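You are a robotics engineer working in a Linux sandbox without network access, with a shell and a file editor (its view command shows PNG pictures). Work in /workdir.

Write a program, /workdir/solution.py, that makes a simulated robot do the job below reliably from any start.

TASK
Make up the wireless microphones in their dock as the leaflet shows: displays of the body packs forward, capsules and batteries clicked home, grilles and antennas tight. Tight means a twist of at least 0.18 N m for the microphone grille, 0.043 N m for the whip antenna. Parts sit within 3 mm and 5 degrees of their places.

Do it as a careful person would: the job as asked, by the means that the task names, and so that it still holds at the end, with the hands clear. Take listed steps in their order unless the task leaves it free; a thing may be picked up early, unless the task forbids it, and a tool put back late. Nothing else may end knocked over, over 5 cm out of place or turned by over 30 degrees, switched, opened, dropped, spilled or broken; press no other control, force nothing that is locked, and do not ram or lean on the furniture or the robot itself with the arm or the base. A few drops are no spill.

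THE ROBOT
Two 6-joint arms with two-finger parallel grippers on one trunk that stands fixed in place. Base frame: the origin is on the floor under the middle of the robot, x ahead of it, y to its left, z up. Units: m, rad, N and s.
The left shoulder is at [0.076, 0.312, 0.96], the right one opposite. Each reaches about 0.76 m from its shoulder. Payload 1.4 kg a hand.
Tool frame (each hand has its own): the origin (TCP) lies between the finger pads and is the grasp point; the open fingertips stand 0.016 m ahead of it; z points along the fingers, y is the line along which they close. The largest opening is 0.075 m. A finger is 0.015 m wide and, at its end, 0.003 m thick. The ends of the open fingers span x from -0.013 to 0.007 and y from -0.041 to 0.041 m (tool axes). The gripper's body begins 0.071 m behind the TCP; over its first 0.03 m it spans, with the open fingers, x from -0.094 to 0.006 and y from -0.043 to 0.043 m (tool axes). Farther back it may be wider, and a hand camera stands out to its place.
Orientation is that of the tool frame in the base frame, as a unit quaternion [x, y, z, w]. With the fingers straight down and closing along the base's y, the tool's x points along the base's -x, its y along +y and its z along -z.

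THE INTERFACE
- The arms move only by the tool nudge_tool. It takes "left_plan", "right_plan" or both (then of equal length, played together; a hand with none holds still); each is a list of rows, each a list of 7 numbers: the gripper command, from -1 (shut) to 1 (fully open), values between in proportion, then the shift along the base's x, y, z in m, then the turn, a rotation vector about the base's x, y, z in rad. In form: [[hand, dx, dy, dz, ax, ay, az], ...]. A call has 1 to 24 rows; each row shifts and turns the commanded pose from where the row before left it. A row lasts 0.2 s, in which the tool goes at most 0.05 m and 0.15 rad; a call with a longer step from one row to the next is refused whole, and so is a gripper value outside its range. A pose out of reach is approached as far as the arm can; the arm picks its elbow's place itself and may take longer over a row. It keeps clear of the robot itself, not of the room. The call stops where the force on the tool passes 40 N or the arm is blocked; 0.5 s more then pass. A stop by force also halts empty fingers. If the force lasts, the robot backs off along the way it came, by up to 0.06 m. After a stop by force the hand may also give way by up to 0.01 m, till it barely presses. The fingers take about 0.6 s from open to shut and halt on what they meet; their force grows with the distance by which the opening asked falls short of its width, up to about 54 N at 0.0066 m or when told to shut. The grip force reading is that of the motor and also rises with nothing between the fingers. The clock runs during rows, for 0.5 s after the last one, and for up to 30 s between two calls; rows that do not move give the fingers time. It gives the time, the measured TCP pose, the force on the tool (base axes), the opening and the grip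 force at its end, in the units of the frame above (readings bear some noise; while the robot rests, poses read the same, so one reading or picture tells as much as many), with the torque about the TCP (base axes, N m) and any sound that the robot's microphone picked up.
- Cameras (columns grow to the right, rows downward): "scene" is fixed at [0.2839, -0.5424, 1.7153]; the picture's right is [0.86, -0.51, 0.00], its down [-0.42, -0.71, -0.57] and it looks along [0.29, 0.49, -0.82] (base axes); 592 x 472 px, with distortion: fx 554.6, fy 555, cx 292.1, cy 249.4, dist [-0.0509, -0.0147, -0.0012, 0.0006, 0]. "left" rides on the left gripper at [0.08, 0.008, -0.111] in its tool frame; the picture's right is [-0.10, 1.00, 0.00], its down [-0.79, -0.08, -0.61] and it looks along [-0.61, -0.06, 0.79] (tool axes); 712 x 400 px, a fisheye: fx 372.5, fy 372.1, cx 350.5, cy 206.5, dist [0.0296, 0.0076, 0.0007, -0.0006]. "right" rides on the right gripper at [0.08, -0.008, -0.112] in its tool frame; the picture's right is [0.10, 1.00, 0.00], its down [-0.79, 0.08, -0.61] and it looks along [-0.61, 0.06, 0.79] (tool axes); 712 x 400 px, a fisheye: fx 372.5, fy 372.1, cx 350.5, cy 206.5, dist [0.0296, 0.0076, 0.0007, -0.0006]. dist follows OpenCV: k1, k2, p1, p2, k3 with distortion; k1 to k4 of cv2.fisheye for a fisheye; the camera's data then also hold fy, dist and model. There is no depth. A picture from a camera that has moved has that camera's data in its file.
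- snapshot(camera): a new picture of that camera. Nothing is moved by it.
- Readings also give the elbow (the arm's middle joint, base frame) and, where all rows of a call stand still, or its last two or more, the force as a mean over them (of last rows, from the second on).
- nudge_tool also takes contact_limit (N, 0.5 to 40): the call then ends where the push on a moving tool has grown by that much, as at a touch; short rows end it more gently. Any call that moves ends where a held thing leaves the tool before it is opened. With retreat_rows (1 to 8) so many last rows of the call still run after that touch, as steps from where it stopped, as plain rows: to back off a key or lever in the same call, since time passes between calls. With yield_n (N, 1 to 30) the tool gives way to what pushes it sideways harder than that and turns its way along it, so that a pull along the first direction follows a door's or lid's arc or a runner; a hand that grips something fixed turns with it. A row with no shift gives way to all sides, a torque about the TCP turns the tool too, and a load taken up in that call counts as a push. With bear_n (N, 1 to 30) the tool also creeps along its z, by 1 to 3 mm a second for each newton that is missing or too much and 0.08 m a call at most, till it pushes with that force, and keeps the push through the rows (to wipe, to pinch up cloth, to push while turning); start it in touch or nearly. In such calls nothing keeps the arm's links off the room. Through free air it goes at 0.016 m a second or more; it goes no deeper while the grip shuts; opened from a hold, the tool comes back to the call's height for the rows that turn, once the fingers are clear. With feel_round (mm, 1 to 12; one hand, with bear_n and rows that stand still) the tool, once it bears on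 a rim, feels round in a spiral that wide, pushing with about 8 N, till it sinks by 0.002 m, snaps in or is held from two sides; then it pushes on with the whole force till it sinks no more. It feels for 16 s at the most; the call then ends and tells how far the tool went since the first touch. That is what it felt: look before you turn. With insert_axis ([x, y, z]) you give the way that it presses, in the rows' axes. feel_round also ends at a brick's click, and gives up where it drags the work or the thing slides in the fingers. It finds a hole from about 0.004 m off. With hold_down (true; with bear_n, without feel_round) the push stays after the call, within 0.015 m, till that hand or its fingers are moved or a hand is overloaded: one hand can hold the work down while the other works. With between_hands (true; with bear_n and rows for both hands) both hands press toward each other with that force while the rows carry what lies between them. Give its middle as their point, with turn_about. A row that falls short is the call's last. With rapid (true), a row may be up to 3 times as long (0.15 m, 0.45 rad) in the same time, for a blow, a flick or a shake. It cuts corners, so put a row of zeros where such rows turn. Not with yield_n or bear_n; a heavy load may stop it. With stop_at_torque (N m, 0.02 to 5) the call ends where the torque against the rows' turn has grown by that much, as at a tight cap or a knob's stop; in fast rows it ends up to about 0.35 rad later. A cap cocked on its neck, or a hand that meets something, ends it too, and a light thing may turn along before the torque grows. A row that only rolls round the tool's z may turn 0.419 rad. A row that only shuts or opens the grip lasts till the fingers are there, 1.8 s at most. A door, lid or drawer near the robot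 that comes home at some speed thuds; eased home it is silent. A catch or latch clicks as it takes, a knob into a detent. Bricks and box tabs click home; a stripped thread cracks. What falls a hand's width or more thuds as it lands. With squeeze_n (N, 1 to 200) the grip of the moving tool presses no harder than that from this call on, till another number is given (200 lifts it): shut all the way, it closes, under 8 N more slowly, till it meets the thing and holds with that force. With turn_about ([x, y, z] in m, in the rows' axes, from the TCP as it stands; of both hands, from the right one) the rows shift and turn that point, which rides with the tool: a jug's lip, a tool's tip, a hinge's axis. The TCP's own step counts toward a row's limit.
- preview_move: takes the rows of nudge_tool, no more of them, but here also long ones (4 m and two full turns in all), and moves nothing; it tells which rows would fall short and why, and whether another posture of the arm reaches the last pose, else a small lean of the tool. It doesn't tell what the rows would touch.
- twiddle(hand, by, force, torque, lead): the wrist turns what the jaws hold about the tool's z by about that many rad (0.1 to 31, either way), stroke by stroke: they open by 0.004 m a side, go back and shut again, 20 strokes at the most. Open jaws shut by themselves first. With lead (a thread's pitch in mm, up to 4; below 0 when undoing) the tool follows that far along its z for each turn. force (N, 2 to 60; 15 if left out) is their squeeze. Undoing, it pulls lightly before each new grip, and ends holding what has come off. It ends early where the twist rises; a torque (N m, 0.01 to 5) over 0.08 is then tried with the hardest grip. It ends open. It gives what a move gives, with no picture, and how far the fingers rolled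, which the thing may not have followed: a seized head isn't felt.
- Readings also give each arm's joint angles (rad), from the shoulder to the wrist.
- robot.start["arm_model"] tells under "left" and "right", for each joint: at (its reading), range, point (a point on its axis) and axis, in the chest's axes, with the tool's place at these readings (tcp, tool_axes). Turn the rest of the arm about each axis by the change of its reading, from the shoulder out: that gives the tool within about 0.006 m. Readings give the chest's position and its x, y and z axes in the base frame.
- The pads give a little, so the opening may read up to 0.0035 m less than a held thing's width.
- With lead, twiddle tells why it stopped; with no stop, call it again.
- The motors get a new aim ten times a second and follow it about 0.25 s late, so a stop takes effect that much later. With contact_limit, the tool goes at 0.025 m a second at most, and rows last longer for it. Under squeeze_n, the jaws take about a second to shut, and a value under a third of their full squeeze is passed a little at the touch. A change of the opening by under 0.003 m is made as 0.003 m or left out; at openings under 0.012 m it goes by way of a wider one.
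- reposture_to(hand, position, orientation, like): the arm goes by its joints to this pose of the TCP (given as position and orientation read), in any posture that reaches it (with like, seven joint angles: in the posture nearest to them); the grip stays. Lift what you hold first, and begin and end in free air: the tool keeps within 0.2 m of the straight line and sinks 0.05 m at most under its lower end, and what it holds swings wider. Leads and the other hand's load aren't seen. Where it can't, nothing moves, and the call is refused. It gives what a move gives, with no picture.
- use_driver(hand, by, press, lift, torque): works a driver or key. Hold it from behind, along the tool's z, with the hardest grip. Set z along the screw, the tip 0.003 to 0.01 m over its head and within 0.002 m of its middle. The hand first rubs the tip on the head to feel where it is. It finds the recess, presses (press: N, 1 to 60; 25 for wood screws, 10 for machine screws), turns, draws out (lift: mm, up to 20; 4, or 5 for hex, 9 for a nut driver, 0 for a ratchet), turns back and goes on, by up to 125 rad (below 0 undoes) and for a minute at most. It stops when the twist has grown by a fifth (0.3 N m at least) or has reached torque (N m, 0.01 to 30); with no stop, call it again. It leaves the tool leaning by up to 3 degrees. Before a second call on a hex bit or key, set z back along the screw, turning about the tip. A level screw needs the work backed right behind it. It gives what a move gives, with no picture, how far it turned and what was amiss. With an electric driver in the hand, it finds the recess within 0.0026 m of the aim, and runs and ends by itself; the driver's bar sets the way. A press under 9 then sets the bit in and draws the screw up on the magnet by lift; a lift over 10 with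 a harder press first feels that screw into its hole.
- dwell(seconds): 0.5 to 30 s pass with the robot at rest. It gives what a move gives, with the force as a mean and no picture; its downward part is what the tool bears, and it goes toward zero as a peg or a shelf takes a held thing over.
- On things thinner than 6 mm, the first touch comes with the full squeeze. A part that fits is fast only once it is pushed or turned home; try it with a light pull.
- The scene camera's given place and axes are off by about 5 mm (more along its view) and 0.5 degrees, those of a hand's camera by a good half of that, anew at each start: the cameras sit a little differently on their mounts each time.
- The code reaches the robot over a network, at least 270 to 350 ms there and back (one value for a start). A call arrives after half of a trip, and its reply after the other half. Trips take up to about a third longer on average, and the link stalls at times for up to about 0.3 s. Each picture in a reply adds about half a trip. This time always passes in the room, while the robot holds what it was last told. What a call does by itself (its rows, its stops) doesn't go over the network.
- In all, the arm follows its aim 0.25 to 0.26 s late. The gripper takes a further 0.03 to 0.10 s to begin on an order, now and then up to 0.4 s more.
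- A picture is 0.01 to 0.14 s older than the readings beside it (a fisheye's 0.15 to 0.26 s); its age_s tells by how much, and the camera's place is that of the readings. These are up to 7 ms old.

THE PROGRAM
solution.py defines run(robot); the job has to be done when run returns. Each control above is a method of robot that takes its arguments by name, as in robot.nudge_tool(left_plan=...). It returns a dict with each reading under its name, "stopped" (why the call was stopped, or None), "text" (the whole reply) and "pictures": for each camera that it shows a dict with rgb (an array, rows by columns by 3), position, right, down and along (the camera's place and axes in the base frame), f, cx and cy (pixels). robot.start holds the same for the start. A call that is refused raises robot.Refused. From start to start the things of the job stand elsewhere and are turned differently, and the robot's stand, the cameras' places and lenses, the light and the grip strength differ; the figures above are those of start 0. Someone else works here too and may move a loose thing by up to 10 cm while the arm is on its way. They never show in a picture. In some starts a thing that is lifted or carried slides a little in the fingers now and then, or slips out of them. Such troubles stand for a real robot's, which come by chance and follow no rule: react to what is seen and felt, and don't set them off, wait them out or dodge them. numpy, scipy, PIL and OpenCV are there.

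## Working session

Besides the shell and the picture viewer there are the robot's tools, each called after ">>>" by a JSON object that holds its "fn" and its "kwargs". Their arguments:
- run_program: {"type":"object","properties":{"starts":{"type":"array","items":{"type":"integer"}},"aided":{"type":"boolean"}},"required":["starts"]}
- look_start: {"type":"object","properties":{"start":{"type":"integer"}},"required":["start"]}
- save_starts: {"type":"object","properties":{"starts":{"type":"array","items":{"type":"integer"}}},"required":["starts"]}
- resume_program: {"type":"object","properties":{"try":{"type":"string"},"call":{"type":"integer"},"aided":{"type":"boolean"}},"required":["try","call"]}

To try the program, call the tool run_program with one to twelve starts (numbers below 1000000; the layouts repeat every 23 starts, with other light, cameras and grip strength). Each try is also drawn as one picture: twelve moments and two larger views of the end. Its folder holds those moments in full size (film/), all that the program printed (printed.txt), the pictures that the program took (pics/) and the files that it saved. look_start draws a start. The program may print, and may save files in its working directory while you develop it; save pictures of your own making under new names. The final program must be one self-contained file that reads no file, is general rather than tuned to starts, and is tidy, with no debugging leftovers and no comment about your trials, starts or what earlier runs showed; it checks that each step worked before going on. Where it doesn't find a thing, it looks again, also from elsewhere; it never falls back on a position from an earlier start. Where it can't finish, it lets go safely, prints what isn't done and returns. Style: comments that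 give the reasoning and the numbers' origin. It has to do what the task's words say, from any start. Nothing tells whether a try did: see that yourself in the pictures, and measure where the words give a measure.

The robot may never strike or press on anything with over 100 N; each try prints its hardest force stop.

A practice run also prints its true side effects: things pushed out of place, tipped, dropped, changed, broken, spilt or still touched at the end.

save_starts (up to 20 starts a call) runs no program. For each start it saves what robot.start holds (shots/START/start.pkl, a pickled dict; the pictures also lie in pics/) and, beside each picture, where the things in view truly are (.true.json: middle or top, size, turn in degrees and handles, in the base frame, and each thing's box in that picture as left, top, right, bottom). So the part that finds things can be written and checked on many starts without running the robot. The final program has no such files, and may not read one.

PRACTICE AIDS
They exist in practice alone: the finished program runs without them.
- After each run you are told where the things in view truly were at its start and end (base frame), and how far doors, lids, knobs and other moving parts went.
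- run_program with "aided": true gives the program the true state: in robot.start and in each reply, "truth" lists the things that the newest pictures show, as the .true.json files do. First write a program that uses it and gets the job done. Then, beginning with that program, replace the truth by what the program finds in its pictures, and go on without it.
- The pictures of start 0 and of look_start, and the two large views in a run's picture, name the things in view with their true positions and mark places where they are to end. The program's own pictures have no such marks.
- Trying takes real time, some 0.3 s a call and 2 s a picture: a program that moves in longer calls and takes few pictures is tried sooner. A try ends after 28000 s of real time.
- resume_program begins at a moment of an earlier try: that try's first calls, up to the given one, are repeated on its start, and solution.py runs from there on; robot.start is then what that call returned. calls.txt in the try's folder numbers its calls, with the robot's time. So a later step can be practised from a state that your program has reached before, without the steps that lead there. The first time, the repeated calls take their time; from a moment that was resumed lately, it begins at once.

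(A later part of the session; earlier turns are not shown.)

```bash
cd /workdir && export OPENBLAS_NUM_THREADS=1 && grep -n "\.balls(\|\.bodies(" src/*.py dev/dbg.py | cut -c1-150 && python3 - <<'E'
import sys; sys.path.insert(0,'dev')
from ed import *
edit('src/a_geometry.py',("from scipy.spatial.transform","from scipy.spatial.distance import cdist\nfrom scipy.spatial.transform"))
between('src/d_arm.py',"    def bodies(","        \"\"\"Centres and radii",'''    def bodies(self, T=None, width=None):
        """The hand's shapes with their poses, as it is now or for another tool pose and opening."""
        T, width = self.T if T is None else T, self.width if width is None else width
        return [(PALM, T)] + [(shape, T @ shift(0, sign * width / 2, 0)) for shape, sign in zip(FINGERS, (-1, 1))]

    def balls(self, frames=None):
''')
edit('src/d_arm.py',("tool = self.frames(q, as_read)\n        camera","tool = frames or self.frames(self.q)\n        camera"))
edit('src/e_sight.py',("arm.balls(arm.q)","arm.balls()"))
edit('src/e_world.py',("arm.partner.balls(arm.partner.q)","arm.partner.balls()"),("arm.bodies(q[k])","arm.bodies(cameras[k] @ inverse(arm.camera.local))"))
between('src/e_world.py',"    def skin(","    def ways_out",'''    def skin(self, arm, frames, opening, loaded=False):
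        """Points of an arm at each posture of a stack, and their thicknesses. With `loaded`, of what it holds too."""
        opening = np.broadcast_to(opening, len(frames[0]))[:, None, None] / 2 * np.array([0, 1, 0])
        held = [place(inverse(arm.T) @ t.T, t.shape.skin) for t in self.things if loaded and t.rides_on(arm)]
        hand = np.concatenate([FINGER_SKINS[0] - opening, FINGER_SKINS[1] + opening,
                               np.vstack([PALM_SKIN] + held) + 0 * opening], 1)
        centres, radii = arm.balls(frames)
        # Far from the TCP the skin's points lie wider apart and the pose is less sure.
        thick = np.clip(0.06 * np.linalg.norm(hand[0], axis=1) - 0.001, 0, 0.005)
        return np.concatenate([place(frames[-1], hand), centres], 1), np.r_[thick, radii]

    def self_room(self, arm, q, opening, partner, true_skin=None):
        """The least distance between an arm and the rest of the robot; `partner` is the other's posture and opening.

        The robot also keeps clear of itself by its own readings: by 5 mm between the arms, by 25 mm from the trunk.
        """
        rooms = []
        for as_read, known in ((False, true_skin), (True, None)):
            points, thick = known or self.skin(arm, arm.frames(q, as_read), opening)
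            thick, theirs = thick + as_read * (0.005 + arm.reserve), arm.partner.frames(partner[0], as_read)
            centres, radii = arm.partner.balls(theirs)
            sparse = np.r_[:len(thick) - len(radii):4, -len(radii):0]
            apart = (cdist(centres, points[:, sparse].reshape(-1, 3)) - radii[:, None]).min(0).reshape(len(q), -1)
            rooms += [(apart - thick[sparse]).min(1), nearest(points, thick, arm.partner.bodies(theirs[-1], partner[1])),
                      nearest(points[:, :-4], thick[:-4] + as_read * 0.02, [(TRUNK, np.eye(4))])]  # the upper arm stands on it
        return np.min(rooms, 0)

    def room(self, arm, q, opening, loaded=False, instead=None, low=False, partner=None):
        """The least distance between arm and surroundings at each posture of a stack.

        `instead` maps things to the poses that they will have by then, or to None. With `low`, nearness
        to the table counts less: fingertips that brush it do no harm.
        """
        instead, partner = instead or {}, partner or (arm.partner.q, arm.partner.width)
        points, thick = self.skin(arm, arm.frames(q), opening, loaded)
        poses = [(t.shape, instead.get(t, t.T)) for t in self.things if not t.rides_on(arm)]
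        height = (points[..., 2] - TABLE_Z - thick).min(1)
        return np.min([(height - 0.7 * MM) * 3 if low else height, self.self_room(arm, q, opening, partner, (points, thick)),
                       nearest(points, thick, [body for body in poses if body[1] is not None])], 0)

''')
E
cat > dev/t29.py <<'E'
# in-dock pair plans for all layouts
from dry import *
stub()
for L in map(int,sys.argv[1:]):
    job,w=surveyed(L); S.w=w
    for seat in job.seats[1:9]: seat_it(w,seat,job.loose(seat)[0])
    out=[]
    for seat in job.seats[7:9]:
        h,g=seat.base,seat.part; p=plan_pair(w,h,g,h.T,w.arms); s='(%.2f %.2f) r%.2f '%(*h.T[:2,3],max(np.linalg.norm((h.T[:3,3]-b)[:2]) for b in BASE.values()))
        if p[0]<NO:
            a=p[1]; T=h.T@p[2]; q=a.joints(T); sw=Swings(w,a.partner,g.T,TURNING[GRILLE]); c,gi,lo,hi,door=sw.widest((q,.033))
            qs=a.partner.joints(g.T@rot_z(np.linspace(lo,hi,5))@TURNING[GRILLE].T[gi])
            s+='c%.1f %s t%.0f h%.0f | t%.0f sw%.0f gap%.0f'%(p[0],a.side[0],np.arccos(-T[2,2])/DEG,p[2][2,3]*1e3,TILTS[gi%len(TILTS)]/DEG,(hi-lo)/DEG,1e3*w.self_room(a.partner,qs,.059,(q,.033)).min())
        out.append('%-58s'%s)
    print('L%d'%L,*out,flush=True)
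E
time (seq 0 22 | xargs -P2 -n6 python3 dev/t29.py | sort -V)
```

```text
src/e_sight.py:161:            screens += arm.bodies()[:1] if self.fingers[arm][0] in frames else arm.bodies()
src/e_sight.py:202:                hand = [canvas.covered(*body)[0] for body in arm.bodies()]
src/e_sight.py:203:                links = [canvas.within(centre, radius + 0.01) for centre, radius in zip(*arm.balls(arm.q))]
src/e_world.py:30:        centres, radii = arm.balls(q, as_read)
src/e_world.py:44:            theirs, radii = arm.partner.balls(partner[0], as_read)
src/e_world.py:47:            rooms += [apart.min((1, 2)), nearest(points, thick, arm.partner.bodies(*partner, as_read)),
src/e_world.py:164:        centres, radii = arm.partner.balls(arm.partner.q)
src/e_world.py:165:        others = arm.partner.bodies() + [(t.shape, t.T) for t in self.things]
src/e_world.py:175:                depth = render(view.eye, unit(spots - view.eye), others + arm.bodies(q[k]))[0]
dev/dbg.py:55:    bodies = [(t.shape, t.T) for t in self.things] + a.bodies()[::-1] + a.partner.bodies()
L0 (0.66 0.12) r0.73                                          (0.69 0.05) r0.72                                         
L1 (0.59 -0.13) r0.69                                         (0.57 -0.06) r0.62 c10.3 r t75 h76 | t90 sw20 gap3        
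L2 (0.60 0.18) r0.73                                          (0.60 0.11) r0.68 c9.2 r t75 h79 | t50 sw20 gap5          
L3 (0.63 -0.00) r0.64                                         (0.63 0.07) r0.68                                         
L4 (0.44 0.28) r0.69 c7.7 l t75 h76 | t100 sw35 gap7          (0.52 0.29) r0.75                                         
L5 (0.58 -0.04) r0.62 c7.2 l t75 h76 | t50 sw25 gap11         (0.58 -0.11) r0.67                                        
L6 (0.55 0.16) r0.67 c9.5 r t75 h76 | t20 sw25 gap3           (0.57 0.08) r0.64 c7.1 r t75 h79 | t55 sw30 gap9          
L7 (0.62 -0.15) r0.72                                         (0.62 -0.08) r0.68                                        
L8 (0.69 -0.19) r0.80                                         (0.68 -0.11) r0.75                                        
L9 (0.56 0.14) r0.67                                          (0.58 0.07) r0.64                                         
L10 (0.60 0.06) r0.65 c11.3 r t80 h95 | t75 sw15 gap3          (0.62 -0.01) r0.64 c9.2 r t75 h79 | t50 sw20 gap5         
L11 (0.63 0.06) r0.67                                          (0.62 -0.01) r0.64                                        
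L12 (0.64 -0.27) r0.82                                         (0.63 -0.20) r0.76                                        
L13 (0.63 -0.14) r0.72                                         (0.61 -0.07) r0.66 c9.8 l t75 h76 | t40 sw20 gap4         
L14 (0.49 -0.09) r0.58 c8.1 l t75 h76 | t20 sw25 gap8          (0.53 -0.02) r0.57                                        
L15 (0.54 -0.09) r0.62 c7.8 l t75 h76 | t40 sw25 gap8          (0.48 -0.14) r0.61 c7.2 l t80 h95 | t55 sw45 gap5         
L16 (0.62 -0.10) r0.69                                         (0.64 -0.02) r0.66                                        
L17 (0.61 0.10) r0.68                                          (0.61 0.03) r0.64                                         
L18 (0.53 0.16) r0.66 c10.0 r t80 h95 | t20 sw20 gap4          (0.54 0.08) r0.62 c10.5 r t75 h79 | t30 sw15 gap3         
L19 (0.65 0.15) r0.74                                          (0.62 0.08) r0.68                                         
L20 (0.52 0.23) r0.70                                          (0.56 0.17) r0.69 c7.1 r t75 h79 | t40 sw30 gap10         
L21 (0.51 0.17) r0.65 c8.6 l t75 h76 | t60 sw15 gap14          (0.51 0.09) r0.60 c6.8 r t75 h79 | t55 sw35 gap9          
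L22 (0.48 -0.17) r0.63 c7.5 l t75 h76 | t10 sw30 gap7          (0.51 -0.10) r0.60 c8.0 l t75 h76 | t40 sw25 gap6         
real	1m30.259s
user	2m47.948s
sys	0m7.181s
```

```bash
cd /workdir && export OPENBLAS_NUM_THREADS=1 && python3 - <<'E'
import sys; sys.path.insert(0,'dev')
from ed import *
between('src/h_fitting.py',"    def swing_to(","    def leave(",'''    def swing_to(self, heading, aside=(0, 0, 0), **options):
        headings = np.linspace(self.heading, heading, int(abs(heading - self.heading) / (6 * DEG)) + 2)[1:]
        self.heading = heading
        self.arm.follow(self.arm.joints(shift(aside) @ self.axis @ rot_z(headings) @ self.grasp), **options)

    def bear(self, force, shares):
        """Take up these shares of a force in turn, going along with the part as it gives way."""
        T = self.axis @ rot_z(self.heading) @ self.grasp
        self.arm.follow(self.arm.joints(shift(np.outer(shares, self.give)) @ T), free=False,
                        push=[(share * force, self.middle + share * self.give) for share in shares])

    def stroke(self, squeeze, force=None):
        """Gives the twist that the arm reads at the stroke's end. The squeeze limits it: the pads slip first.

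        With a `force`, the hand bears on the part meanwhile.
        """
        arm = self.arm
        self.swing_to(self.high)
        self.hands.grip(arm, self.thing, self.width, squeeze)
        if force is None:
            self.swing_to(self.low, speed=0.8, free=False, rest=2)
        else:
            self.bear(force, (0.3, 0.6, 1))
            give = self.give + (arm.T - arm.tool(arm.goal))[:3, 3] * [1, 1, 0]
            self.give = unit(give) * min(np.linalg.norm(give), 0.018)
            self.swing_to(self.low, self.give, speed=0.8, free=False, rest=2, push=(force, self.middle + self.give))
        twist = arm.torque[2]
        print('   stroke sq %.0f' % squeeze, force, 'twist %.2f' % twist, 'F', arm.force, 'give', self.give * 1e3, 'miss', gap(arm.T, arm.tool(arm.goal)) * 1e3, tr(self.hands.world, self.thing, self.thing.parent, self.thing.parent.parent))  # DEV
        if force is not None:
            self.bear(force, (0.6, 0.3, 0))
        self.turned += self.high - self.low
        arm.open_to(self.width + SWING_GAP)
        return twist

''')
edit('src/h_fitting.py',("""            hands.sees(arm, thing)
        self.axis = thing.T
""","""            hands.sees(arm, thing)
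        self.axis, self.give = thing.T, np.zeros(3)
        self.middle = place(self.axis, (0, 0, self.grasp[2, 3]))
"""))
E
cat > dev/x16.py <<'E'
def lean_test(job):
    w = job.world; seat = next(s for s in job.seats if s.shape is GRILLE and s.part); st = job.lone_strokes(seat.part)
    while st.turned < 2.5 * TURN: st.stroke(10)
    along = job.dock.part.T[:3, 0]
    for k in range(int(1.3 * TURN / (st.high - st.low)) + 1): st.stroke(200, 5 * along - 5 * UP)
    for F, D in ((0, 0), (3, 3), (3, 8), (5, 5), (5, 10), (7, 7), (7, 12), (9, 10), (0, 0)): st.stroke(200, F * along - D * UP)
    st.leave(); job.sink(seat); job.confirm(st.arm, seat.part)
def run(robot):
    job = Job(Spy(robot)); k = int(abs(robot.start['left_position'][0]) * 1e4) % 2
    for i in (0, 1, 2, 3 + k, 5 + k): job.attend_to(job.seats[i])
    job.screw_grille = lambda seat: None
    seat = job.seats[7 + k]
    for _ in range(3):
        try: job.complete(seat); break
        except Trouble as t: print(t); job.clear_hands()
    del job.screw_grille; checkpoint(job.world.robot, job)
    lean_test(job); job.clear_hands()
E
python3 dev/lint.py; dev/build.sh dev/x16.py; cat > /tmp/d.py <<'E'
import sys; sys.path.insert(0,'/workdir/dev')
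from dry import *
stub(); exec(open('/workdir/dev/x16.py').read(),G)
job,w=surveyed(9); S.w,S.rng=w,np.random.default_rng(0)
for seat in job.seats[1:8]: seat_it(w,seat,job.loose(seat)[0])
G['lean_test'](job); print(S.log,w.robot.t)
E
python3 /tmp/d.py
```

```text
[] 445.4000000000005
```

>>> {"fn": "run_program", "kwargs": {"starts": [77,79,81,83], "aided": true}}

```text
start 77: the program ran to its end; ended at 2082 s after 1274 calls; force stops 0; side effects: none; picture: runs/046_start77/film.png
truly, at the start (base frame, m): charging dock middle [0.69, -0.066, 0.765], turned 95.0 degrees; microphone handle middle [0.677, 0.253, 0.758], turned -79.0 degrees; red channel ring middle [0.486, 0.202, 0.748], turned -66.0 degrees; microphone handle middle [0.518, 0.403, 0.758], turned -121.0 degrees; blue channel ring middle [0.411, 0.161, 0.748], turned 126.0 degrees; black body pack middle [0.643, -0.347, 0.786], turned -126.0 degrees; beige body pack middle [0.499, -0.093, 0.786], turned 14.0 degrees; microphone capsule middle [0.586, -0.07, 0.752], turned 9.0 degrees; microphone grille middle [0.635, 0.167, 0.77], turned 143.0 degrees; microphone capsule middle [0.411, -0.144, 0.752], turned -142.0 degrees; microphone grille middle [0.507, 0.075, 0.77], turned 93.0 degrees; whip antenna middle [0.48, -0.176, 0.788], turned -90.0 degrees; slim battery middle [0.567, -0.237, 0.749], turned -4.0 degrees; whip antenna middle [0.48, -0.216, 0.788], turned -90.0 degrees; slim battery middle [0.4, -0.253, 0.749], turned 19.0 degrees; parts holder middle [0.48, -0.238, 0.75], turned -90.0 degrees
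truly, at the end (base frame, m): charging dock middle [0.668, 0.172, 0.765], turned 85.0 degrees; microphone handle middle [0.648, 0.051, 0.834], turned 25.0 degrees; red channel ring middle [0.648, 0.051, 0.893], turned 34.0 degrees; microphone handle middle [0.656, 0.127, 0.834], turned -69.0 degrees; blue channel ring middle [0.411, 0.161, 0.748], turned 126.0 degrees; black body pack middle [0.643, -0.347, 0.786], turned -126.0 degrees; beige body pack middle [0.499, -0.093, 0.786], turned 14.0 degrees; microphone grille middle [0.604, 0.307, 0.77], turned -143.0 degrees; microphone capsule middle [0.411, -0.144, 0.752], turned -142.0 degrees; microphone grille middle [0.648, 0.051, 0.927], turned 165.0 degrees; whip antenna middle [0.48, -0.176, 0.788], turned -90.0 degrees; slim battery middle [0.567, -0.237, 0.749], turned -4.0 degrees; whip antenna middle [0.48, -0.216, 0.788], turned -90.0 degrees; slim battery middle [0.4, -0.253, 0.749], turned 19.0 degrees

start 79: the program ran to its end; ended at 1137 s after 646 calls; force stops 0; side effects: none; picture: runs/046_start79/film.png
truly, at the start (base frame, m): charging dock middle [0.621, -0.055, 0.765], turned -78.0 degrees; microphone handle middle [0.491, 0.155, 0.758], turned -87.0 degrees; red channel ring middle [0.356, 0.215, 0.748], turned -162.0 degrees; microphone handle middle [0.524, 0.266, 0.758], turned -98.0 degrees; blue channel ring middle [0.373, -0.008, 0.748], turned 79.0 degrees; black body pack middle [0.623, -0.322, 0.786], turned -32.0 degrees; beige body pack middle [0.504, -0.131, 0.786], turned -88.0 degrees; microphone capsule middle [0.356, 0.094, 0.752], turned 89.0 degrees; microphone grille middle [0.399, -0.141, 0.77], turned -8.0 degrees; microphone capsule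 middle [0.374, -0.243, 0.752], turned -33.0 degrees; microphone grille middle [0.483, 0.017, 0.77], turned 13.0 degrees; whip antenna middle [0.408, -0.348, 0.788], turned -90.0 degrees; slim battery middle [0.479, -0.252, 0.749], turned -169.0 degrees; whip antenna middle [0.408, -0.388, 0.788], turned -90.0 degrees; slim battery middle [0.613, -0.544, 0.749], turned 6.0 degrees; parts holder middle [0.409, -0.41, 0.75], turned -90.0 degrees
truly, at the end (base frame, m): charging dock middle [0.674, -0.111, 0.765], turned -78.0 degrees; microphone handle middle [0.657, 0.011, 0.834], turned 150.0 degrees; red channel ring middle [0.656, 0.01, 0.893], turned 151.0 degrees; microphone handle middle [0.672, -0.064, 0.834], turned -100.0 degrees; blue channel ring middle [0.373, -0.008, 0.748], turned 79.0 degrees; black body pack middle [0.623, -0.322, 0.786], turned -32.0 degrees; beige body pack middle [0.504, -0.131, 0.786], turned -88.0 degrees; microphone grille middle [0.399, -0.141, 0.77], turned -8.0 degrees; microphone capsule middle [0.374, -0.243, 0.752], turned -33.0 degrees; microphone grille middle [0.657, 0.011, 0.927], turned -76.0 degrees; whip antenna middle [0.408, -0.348, 0.788], turned -90.0 degrees; slim battery middle [0.479, -0.252, 0.749], turned -169.0 degrees; whip antenna middle [0.408, -0.388, 0.788], turned -90.0 degrees; slim battery middle [0.613, -0.544, 0.749], turned 6.0 degrees; parts holder middle [0.409, -0.41, 0.75], turned -90.0 degrees

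start 81: the program crashed; ended at 421 s after 325 calls; force stops 0; side effects: none; picture: runs/046_start81/film.png
truly, at the start (base frame, m): charging dock middle [0.63, -0.16, 0.765], turned 98.0 degrees; microphone handle middle [0.501, 0.048, 0.758], turned -84.0 degrees; red channel ring middle [0.35, 0.028, 0.748], turned 6.0 degrees; microphone handle middle [0.611, 0.157, 0.758], turned -127.0 degrees; blue channel ring middle [0.512, -0.195, 0.748], turned -105.0 degrees; black body pack middle [0.363, -0.173, 0.786], turned -177.0 degrees; beige body pack middle [0.623, -0.527, 0.786], turned -8.0 degrees; microphone capsule middle [0.421, -0.079, 0.752], turned 159.0 degrees; microphone grille middle [0.573, -0.428, 0.77], turned -156.0 degrees; microphone capsule middle [0.511, -0.285, 0.752], turned 147.0 degrees; microphone grille middle [0.493, -0.061, 0.77], turned 108.0 degrees; whip antenna middle [0.437, -0.36, 0.788], turned -85.0 degrees; slim battery middle [0.37, -0.372, 0.749], turned 168.0 degrees; whip antenna middle [0.44, -0.4, 0.788], turned -85.0 degrees; slim battery middle [0.528, -0.587, 0.749], turned 48.0 degrees; parts holder middle [0.442, -0.422, 0.75], turned -85.0 degrees
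truly, at the end (base frame, m): charging dock middle [0.63, -0.16, 0.765], turned 98.0 degrees; microphone handle middle [0.64, -0.282, 0.834], turned -82.0 degrees; red channel ring middle [0.35, 0.028, 0.748], turned 6.0 degrees; microphone handle middle [0.629, -0.206, 0.834], turned -111.0 degrees; blue channel ring middle [0.512, -0.195, 0.748], turned -105.0 degrees; black body pack middle [0.363, -0.173, 0.786], turned -177.0 degrees; beige body pack middle [0.623, -0.527, 0.786], turned -8.0 degrees; microphone capsule middle [0.421, -0.079, 0.752], turned 159.0 degrees; microphone grille middle [0.573, -0.428, 0.77], turned -156.0 degrees; microphone capsule middle [0.511, -0.285, 0.752], turned 147.0 degrees; microphone grille middle [0.493, -0.061, 0.77], turned 108.0 degrees; whip antenna middle [0.437, -0.36, 0.788], turned -85.0 degrees; slim battery middle [0.37, -0.372, 0.749], turned 168.0 degrees; whip antenna middle [0.44, -0.4, 0.788], turned -85.0 degrees; slim battery middle [0.528, -0.587, 0.749], turned 48.0 degrees; parts holder middle [0.442, -0.422, 0.75], turned -85.0 degrees
Traceback (most recent call last):
  File "solution.py", line 2919, in run
    lean_test(job); job.clear_hands()
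    ~~~~~~~~~^^^^^
  File "solution.py", line 2904, in lean_test
    w = job.world; seat = next(s for s in job.seats if s.shape is GRILLE and s.part); st = job.lone_strokes(seat.part)
                          ~~~~^^^^^^^^^^^^^^^^^^^^^^^^^^^^^^^^^^^^^^^^^^^^^^^^^^^^^^
StopIteration

start 83: the program ran to its end; ended at 904 s after 510 calls; force stops 0; side effects: none; picture: runs/046_start83/film.png
truly, at the start (base frame, m): charging dock middle [0.56, 0.016, 0.765], turned 62.0 degrees; microphone handle middle [0.426, 0.248, 0.758], turned -93.0 degrees; red channel ring middle [0.297, 0.22, 0.748], turned -141.0 degrees; microphone handle middle [0.403, 0.364, 0.758], turned -84.0 degrees; blue channel ring middle [0.391, 0.146, 0.748], turned -19.0 degrees; black body pack middle [0.403, -0.454, 0.786], turned 79.0 degrees; beige body pack middle [0.632, -0.329, 0.786], turned 17.0 degrees; microphone capsule middle [0.382, 0.043, 0.752], turned 66.0 degrees; microphone grille middle [0.306, -0.27, 0.77], turned 2.0 degrees; microphone capsule middle [0.499, -0.2, 0.752], turned 117.0 degrees; microphone grille middle [0.306, -0.342, 0.77], turned -69.0 degrees; whip antenna middle [0.386, -0.198, 0.788], turned -88.0 degrees; slim battery middle [0.362, -0.035, 0.749], turned 174.0 degrees; whip antenna middle [0.387, -0.238, 0.788], turned -88.0 degrees; slim battery middle [0.593, -0.244, 0.749], turned -13.0 degrees; parts holder middle [0.388, -0.26, 0.75], turned -88.0 degrees
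truly, at the end (base frame, m): charging dock middle [0.56, 0.017, 0.765], turned 62.0 degrees; microphone handle middle [0.494, -0.086, 0.834], turned 175.0 degrees; red channel ring middle [0.495, -0.086, 0.893], turned 129.0 degrees; microphone handle middle [0.532, -0.019, 0.834], turned -128.0 degrees; blue channel ring middle [0.391, 0.146, 0.748], turned -19.0 degrees; black body pack middle [0.403, -0.454, 0.786], turned 79.0 degrees; beige body pack middle [0.632, -0.329, 0.786], turned 17.0 degrees; microphone capsule middle [0.382, 0.043, 0.752], turned 66.0 degrees; microphone grille middle [0.494, -0.086, 0.927], turned -32.0 degrees; microphone grille middle [0.306, -0.342, 0.77], turned -69.0 degrees; whip antenna middle [0.386, -0.198, 0.788], turned -88.0 degrees; slim battery middle [0.362, -0.035, 0.749], turned 174.0 degrees; whip antenna middle [0.387, -0.238, 0.788], turned -88.0 degrees; slim battery middle [0.593, -0.244, 0.749], turned -13.0 degrees; parts holder middle [0.388, -0.26, 0.75], turned -88.0 degrees
```

```bash
cd /workdir && python3 dev/log.py 046_start77 046_start79 046_start81 046_start83 | cut -c1-250; for s in 83 79; do grep "strokes" runs/046_start$s/dbg.txt; grep "stroke sq" runs/046_start$s/dbg.txt | tail -15 | sed 's/  */ /g; s/stroke sq//; s/miss \[[^]]*\]//; s/grille([0-9 -]*/g(/; s/handle([0-9 -]*/h(/; s/ 765//' | cut -c1-150; done
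```

```text
046_start77  thedo@0 1hand@71 2hand@218
  #0[138] handle is not where it was thought to be; 2hand@243
  #1[428] CH2 handle did not go in; 2hand@625
  #2[530] left arm did not get where it was sent;
  #3[545] held thing left tool;
  #4[545] handle slipped out of left hand; 2hand@759
  #5[580] handle is gone from its place; 2hand@829 #2[627] #2[635] 2hand@928
  #6[721] it is nowhere to be seen; 1redr@1088 1caps@1180
046_start79  thedo@0 1hand@71
  #0[56] left arm was stopped: held thing left tool;
  #1[56] handle slipped out of left hand; 1hand@104 2hand@240 1redr@337 1caps@403
046_start81  thedo@0 1hand@71 2hand@180
  #0[161] right arm did not get where it was sent;
  #1[163] dock is not there; #0[165]
  #2[171] right arm would come too near robot itself { meet the robot's body}; #2[172] 2hand@272 #2[179] #2[180] #2[181] 2blue@338 #2[232] #2[233] #2[234] #2[235] #2[236] #2[237] #2[238] 2blue@350 #2[240] #2[241] #2[242] #2[243] #2[244] #2[245] #2[24
  #3[322] no grasp brings a grille to its place; #2[323] #2[324] #2[325]
046_start83  thedo@0 1hand@71 2hand@125 1redr@194
  #0[134] red ring is not where it was thought to be; 1redr@217 1caps@281
   strokes right tilt 30 cost 2.3 [ 10. 110.  65.]
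  10 None twist 0.04 F [-2.6 -3.2 0.3] give [0. 0. 0.]  g(y-141 t0) h(y13 t0) dock(560 16 y62 t0)
  200 [ 2.3 4.4 -5. ] twist 0.05 F [-3.3 -5.9 2. ] give [0. 8. 0.]  g(y120 t2) h(y5 t2) dock(560 16 y62 t0)
  200 [ 2.3 4.4 -5. ] twist 0.08 F [-3.5 -6.6 2.4] give [ 2.7 14.7 0. ]  g(y21 t3) h(y-1 t3) dock(560 16 y62 t0)
  200 [ 2.3 4.4 -5. ] twist 0.08 F [-5.3 -7. 4.2] give [ 4.1 16.9 0. ]  g(y-79 t3) h(y-1 t3) dock(560 17 y62 t0)
  200 [ 2.3 4.4 -5. ] twist 0.05 F [-3.3 -6.1 4. ] give [ 4. 17.5 0. ]  g(y-178 t3) h(y-1 t3) dock(560 17 y62 t0)
  200 [ 2.3 4.4 -5. ] twist 0.27 F [-5.2 -8.7 2.2] give [ 4.4 17.4 0. ]  g(y93 t3) h(y-69 t3) dock(560 17 y62 t0)
  200 [ 0. 0. -0.] twist 0.04 F [-2.8 -4. -0.8] give [ 2.2 11.7 0. ]  g(y-6 t1) h(y-168 t1) dock(560 17 y62 t0)
  200 [ 1.4 2.7 -3. ] twist 0.07 F [-3.5 -4.9 2.2] give [ 1.6 13. 0. ]  g(y-105 t2) h(y94 t2) dock(560 17 y62 t0)
  200 [ 1.4 2.7 -8. ] twist 0.14 F [-3.6 -6. 5.6] give [ 0.1 11.9 0. ]  g(y154 t2) h(y-7 t2) dock(560 17 y62 t0)
  200 [ 2.3 4.4 -5. ] twist 0.12 F [-3.7 -6.9 2.1] give [ 2.2 15.2 0. ]  g(y61 t2) h(y-100 t2) dock(560 17 y62 t0)
  200 [ 2.3 4.4 -10. ] twist 0.19 F [-2.9 -7.4 8.6] give [ 2.2 13.3 0. ]  g(y-29 t2) h(y170 t2) dock(560 17 y62 t0)
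  200 [ 3.3 6.2 -7. ] twist 0.14 F [-4.6 -9.2 5.2] give [ 2.4 15.1 0. ]  g(y-116 t3) h(y84 t3) dock(560 17 y62 t0)
  200 [ 3.3 6.2 -12. ] twist 0.32 F [-3.6 -8.8 10.7] give [ 5.2 17.2 0. ]  g(y155 t3) h(y-4 t3) dock(560 17 y62 t0)
  200 [ 4.2 8. -10. ] twist 0.08 F [-5.5 -9.4 8.1] give [ 5.7 17.1 0. ]  g(y66 t4) h(y-88 t4) dock(560 17 y62 t0)
  200 [ 0. 0. -0.] twist 0.01 F [-3.9 -4.9 -0.4] give [ 3.1 14.1 0. ]  g(y-32 t1) h(y174 t1) dock(560 17 y62 t0)
   strokes left tilt 75 cost 2.7 [315. 410. 365.]
  10 None twist 0.03 F [-6.8 0.7 0.7] give [0. 0. 0.]  g(y162 t0) h(y52 t0) dock(674 -110 y-78 t0)
  200 [ 1.1 -4.9 -5. ] twist 0.07 F [-6.1 3.3 4.3] give [-1.2 -6.6 0. ]  g(y68 t4) h(y42 t4) dock(674 -110 y-78 t0)
  200 [ 1.1 -4.9 -5. ] twist 0.06 F [-5.2 4.5 5.3] give [ -3.1 -10.6 0. ]  g(y-27 t4) h(y42 t4) dock(674 -110 y-78 t0)
  200 [ 1.1 -4.9 -5. ] twist 0.12 F [-0.7 3.3 4.7] give [ -3. -10.9 0. ]  g(y-127 t4) h(y42 t4) dock(674 -110 y-78 t0)
  200 [ 1.1 -4.9 -5. ] twist 0.14 F [-4.6 4.1 4.8] give [-2.2 -9.9 0. ]  g(y138 t3) h(y-9 t3) dock(674 -110 y-78 t0)
  200 [ 1.1 -4.9 -5. ] twist 0.13 F [-5.9 5.6 5.1] give [ -2.5 -10.2 0. ]  g(y45 t3) h(y-100 t3) dock(674 -110 y-78 t0)
  200 [ 0. -0. 0.] twist 0.07 F [-5.9 1.8 0.7] give [-0.7 -3.1 0. ]  g(y-50 t1) h(y165 t1) dock(674 -110 y-78 t0)
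  200 [ 0.6 -2.9 -3. ] twist 0.04 F [-5.7 2.4 3.6] give [-0.3 -4.3 0. ]  g(y-144 t3) h(y71 t3) dock(674 -110 y-78 t0)
  200 [ 0.6 -2.9 -8. ] twist 0.14 F [-5.1 2.3 7.7] give [-2.2 -6.3 0. ]  g(y122 t3) h(y-24 t3) dock(674 -110 y-78 t0)
  200 [ 1.1 -4.9 -5. ] twist 0.26 F [-7.4 5.7 4.4] give [-1.2 -8.5 0. ]  g(y23 t3) h(y-122 t3) dock(674 -110 y-78 t0)
  200 [ 1.1 -4.9 -10. ] twist 0.23 F [-3.1 4.5 10.2] give [-1.4 -9.2 0. ]  g(y-71 t3) h(y147 t3) dock(674 -110 y-78 t0)
  200 [ 1.5 -6.8 -7. ] twist 0.38 F [-5.2 7.1 6.8] give [ -1.5 -11.6 0. ]  g(y-162 t3) h(y60 t3) dock(674 -110 y-78 t0)
  200 [ 1.5 -6.8 -12. ] twist 0.62 F [-3.6 5.8 12.3] give [ -0.5 -12.6 0. ]  g(y113 t4) h(y-23 t4) dock(674 -111 y-78 t0)
  200 [ 1.9 -8.8 -10. ] twist 0.62 F [-6.8 7.4 10.1] give [ -0.6 -14.4 0. ]  g(y23 t4) h(y-111 t4) dock(674 -111 y-78 t0)
  200 [ 0. -0. 0.] twist 0.09 F [-5.7 1.3 -0.3] give [ 2.6 -4.4 0. ]  g(y-75 t1) h(y151 t1) dock(674 -111 y-78 t0)
```

```bash
cd /workdir && wc -l src/*.py dev/*.py
```

```text
   158 src/a_geometry.py
   221 src/b_shapes.py
   322 src/c_vision.py
   194 src/c_vision2.py
   310 src/d_arm.py
   333 src/e_sight.py
   179 src/e_world.py
   221 src/f_plan.py
   369 src/g_skills.py
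   247 src/h_fitting.py
   239 src/i_job.py
    32 dev/aided.py
    18 dev/an1.py
    13 dev/an10.py
    29 dev/an11.py
    33 dev/an12.py
    19 dev/an13.py
    19 dev/an2.py
    18 dev/an3.py
    38 dev/an4.py
    31 dev/an4b.py
    30 dev/an5.py
    18 dev/an6.py
    15 dev/an7.py
    30 dev/an8.py
    28 dev/an9.py
    12 dev/common.py
    26 dev/crops.py
   109 dev/dbg.py
    77 dev/dry.py
    11 dev/ed.py
    34 dev/feas.py
    18 dev/feas2.py
    66 dev/fnd.py
     3 dev/full.py
    32 dev/geo.py
    29 dev/kin.py
    18 dev/lint.py
    16 dev/log.py
    15 dev/mont.py
    29 dev/offline.py
     9 dev/ovs.py
    40 dev/parts0.py
    18 dev/plot.py
    14 dev/profile.py
    22 dev/rect.py
    56 dev/shapefit.py
    19 dev/sheet.py
    10 dev/t1.py
     6 dev/t10.py
    12 dev/t11.py
    15 dev/t12.py
     5 dev/t13.py
    11 dev/t14.py
    27 dev/t15.py
     6 dev/t16.py
    20 dev/t17.py
    34 dev/t18.py
    13 dev/t19.py
    12 dev/t2.py
    19 dev/t20.py
    14 dev/t21.py
    27 dev/t22.py
    15 dev/t23.py
    21 dev/t24.py
    37 dev/t25.py
    48 dev/t26.py
    31 dev/t27.py
    23 dev/t28.py
    15 dev/t29.py
    14 dev/t3.py
    12 dev/t4.py
     9 dev/t5.py
     8 dev/t6.py
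    15 dev/t7.py
     8 dev/t8.py
    10 dev/t9.py
   158 dev/track0.py
    13 dev/truth_tab.py
    26 dev/x1.py
    16 dev/x10.py
    24 dev/x11.py
    22 dev/x12.py
    19 dev/x13.py
     4 dev/x14.py
    31 dev/x15.py
    17 dev/x16.py
    22 dev/x2.py
    37 dev/x3.py
    42 dev/x4.py
    18 dev/x5.py
    23 dev/x6.py
    19 dev/x7.py
    20 dev/x8.py
    20 dev/x9.py
    19 dev/x_base.py
  4884 total
```

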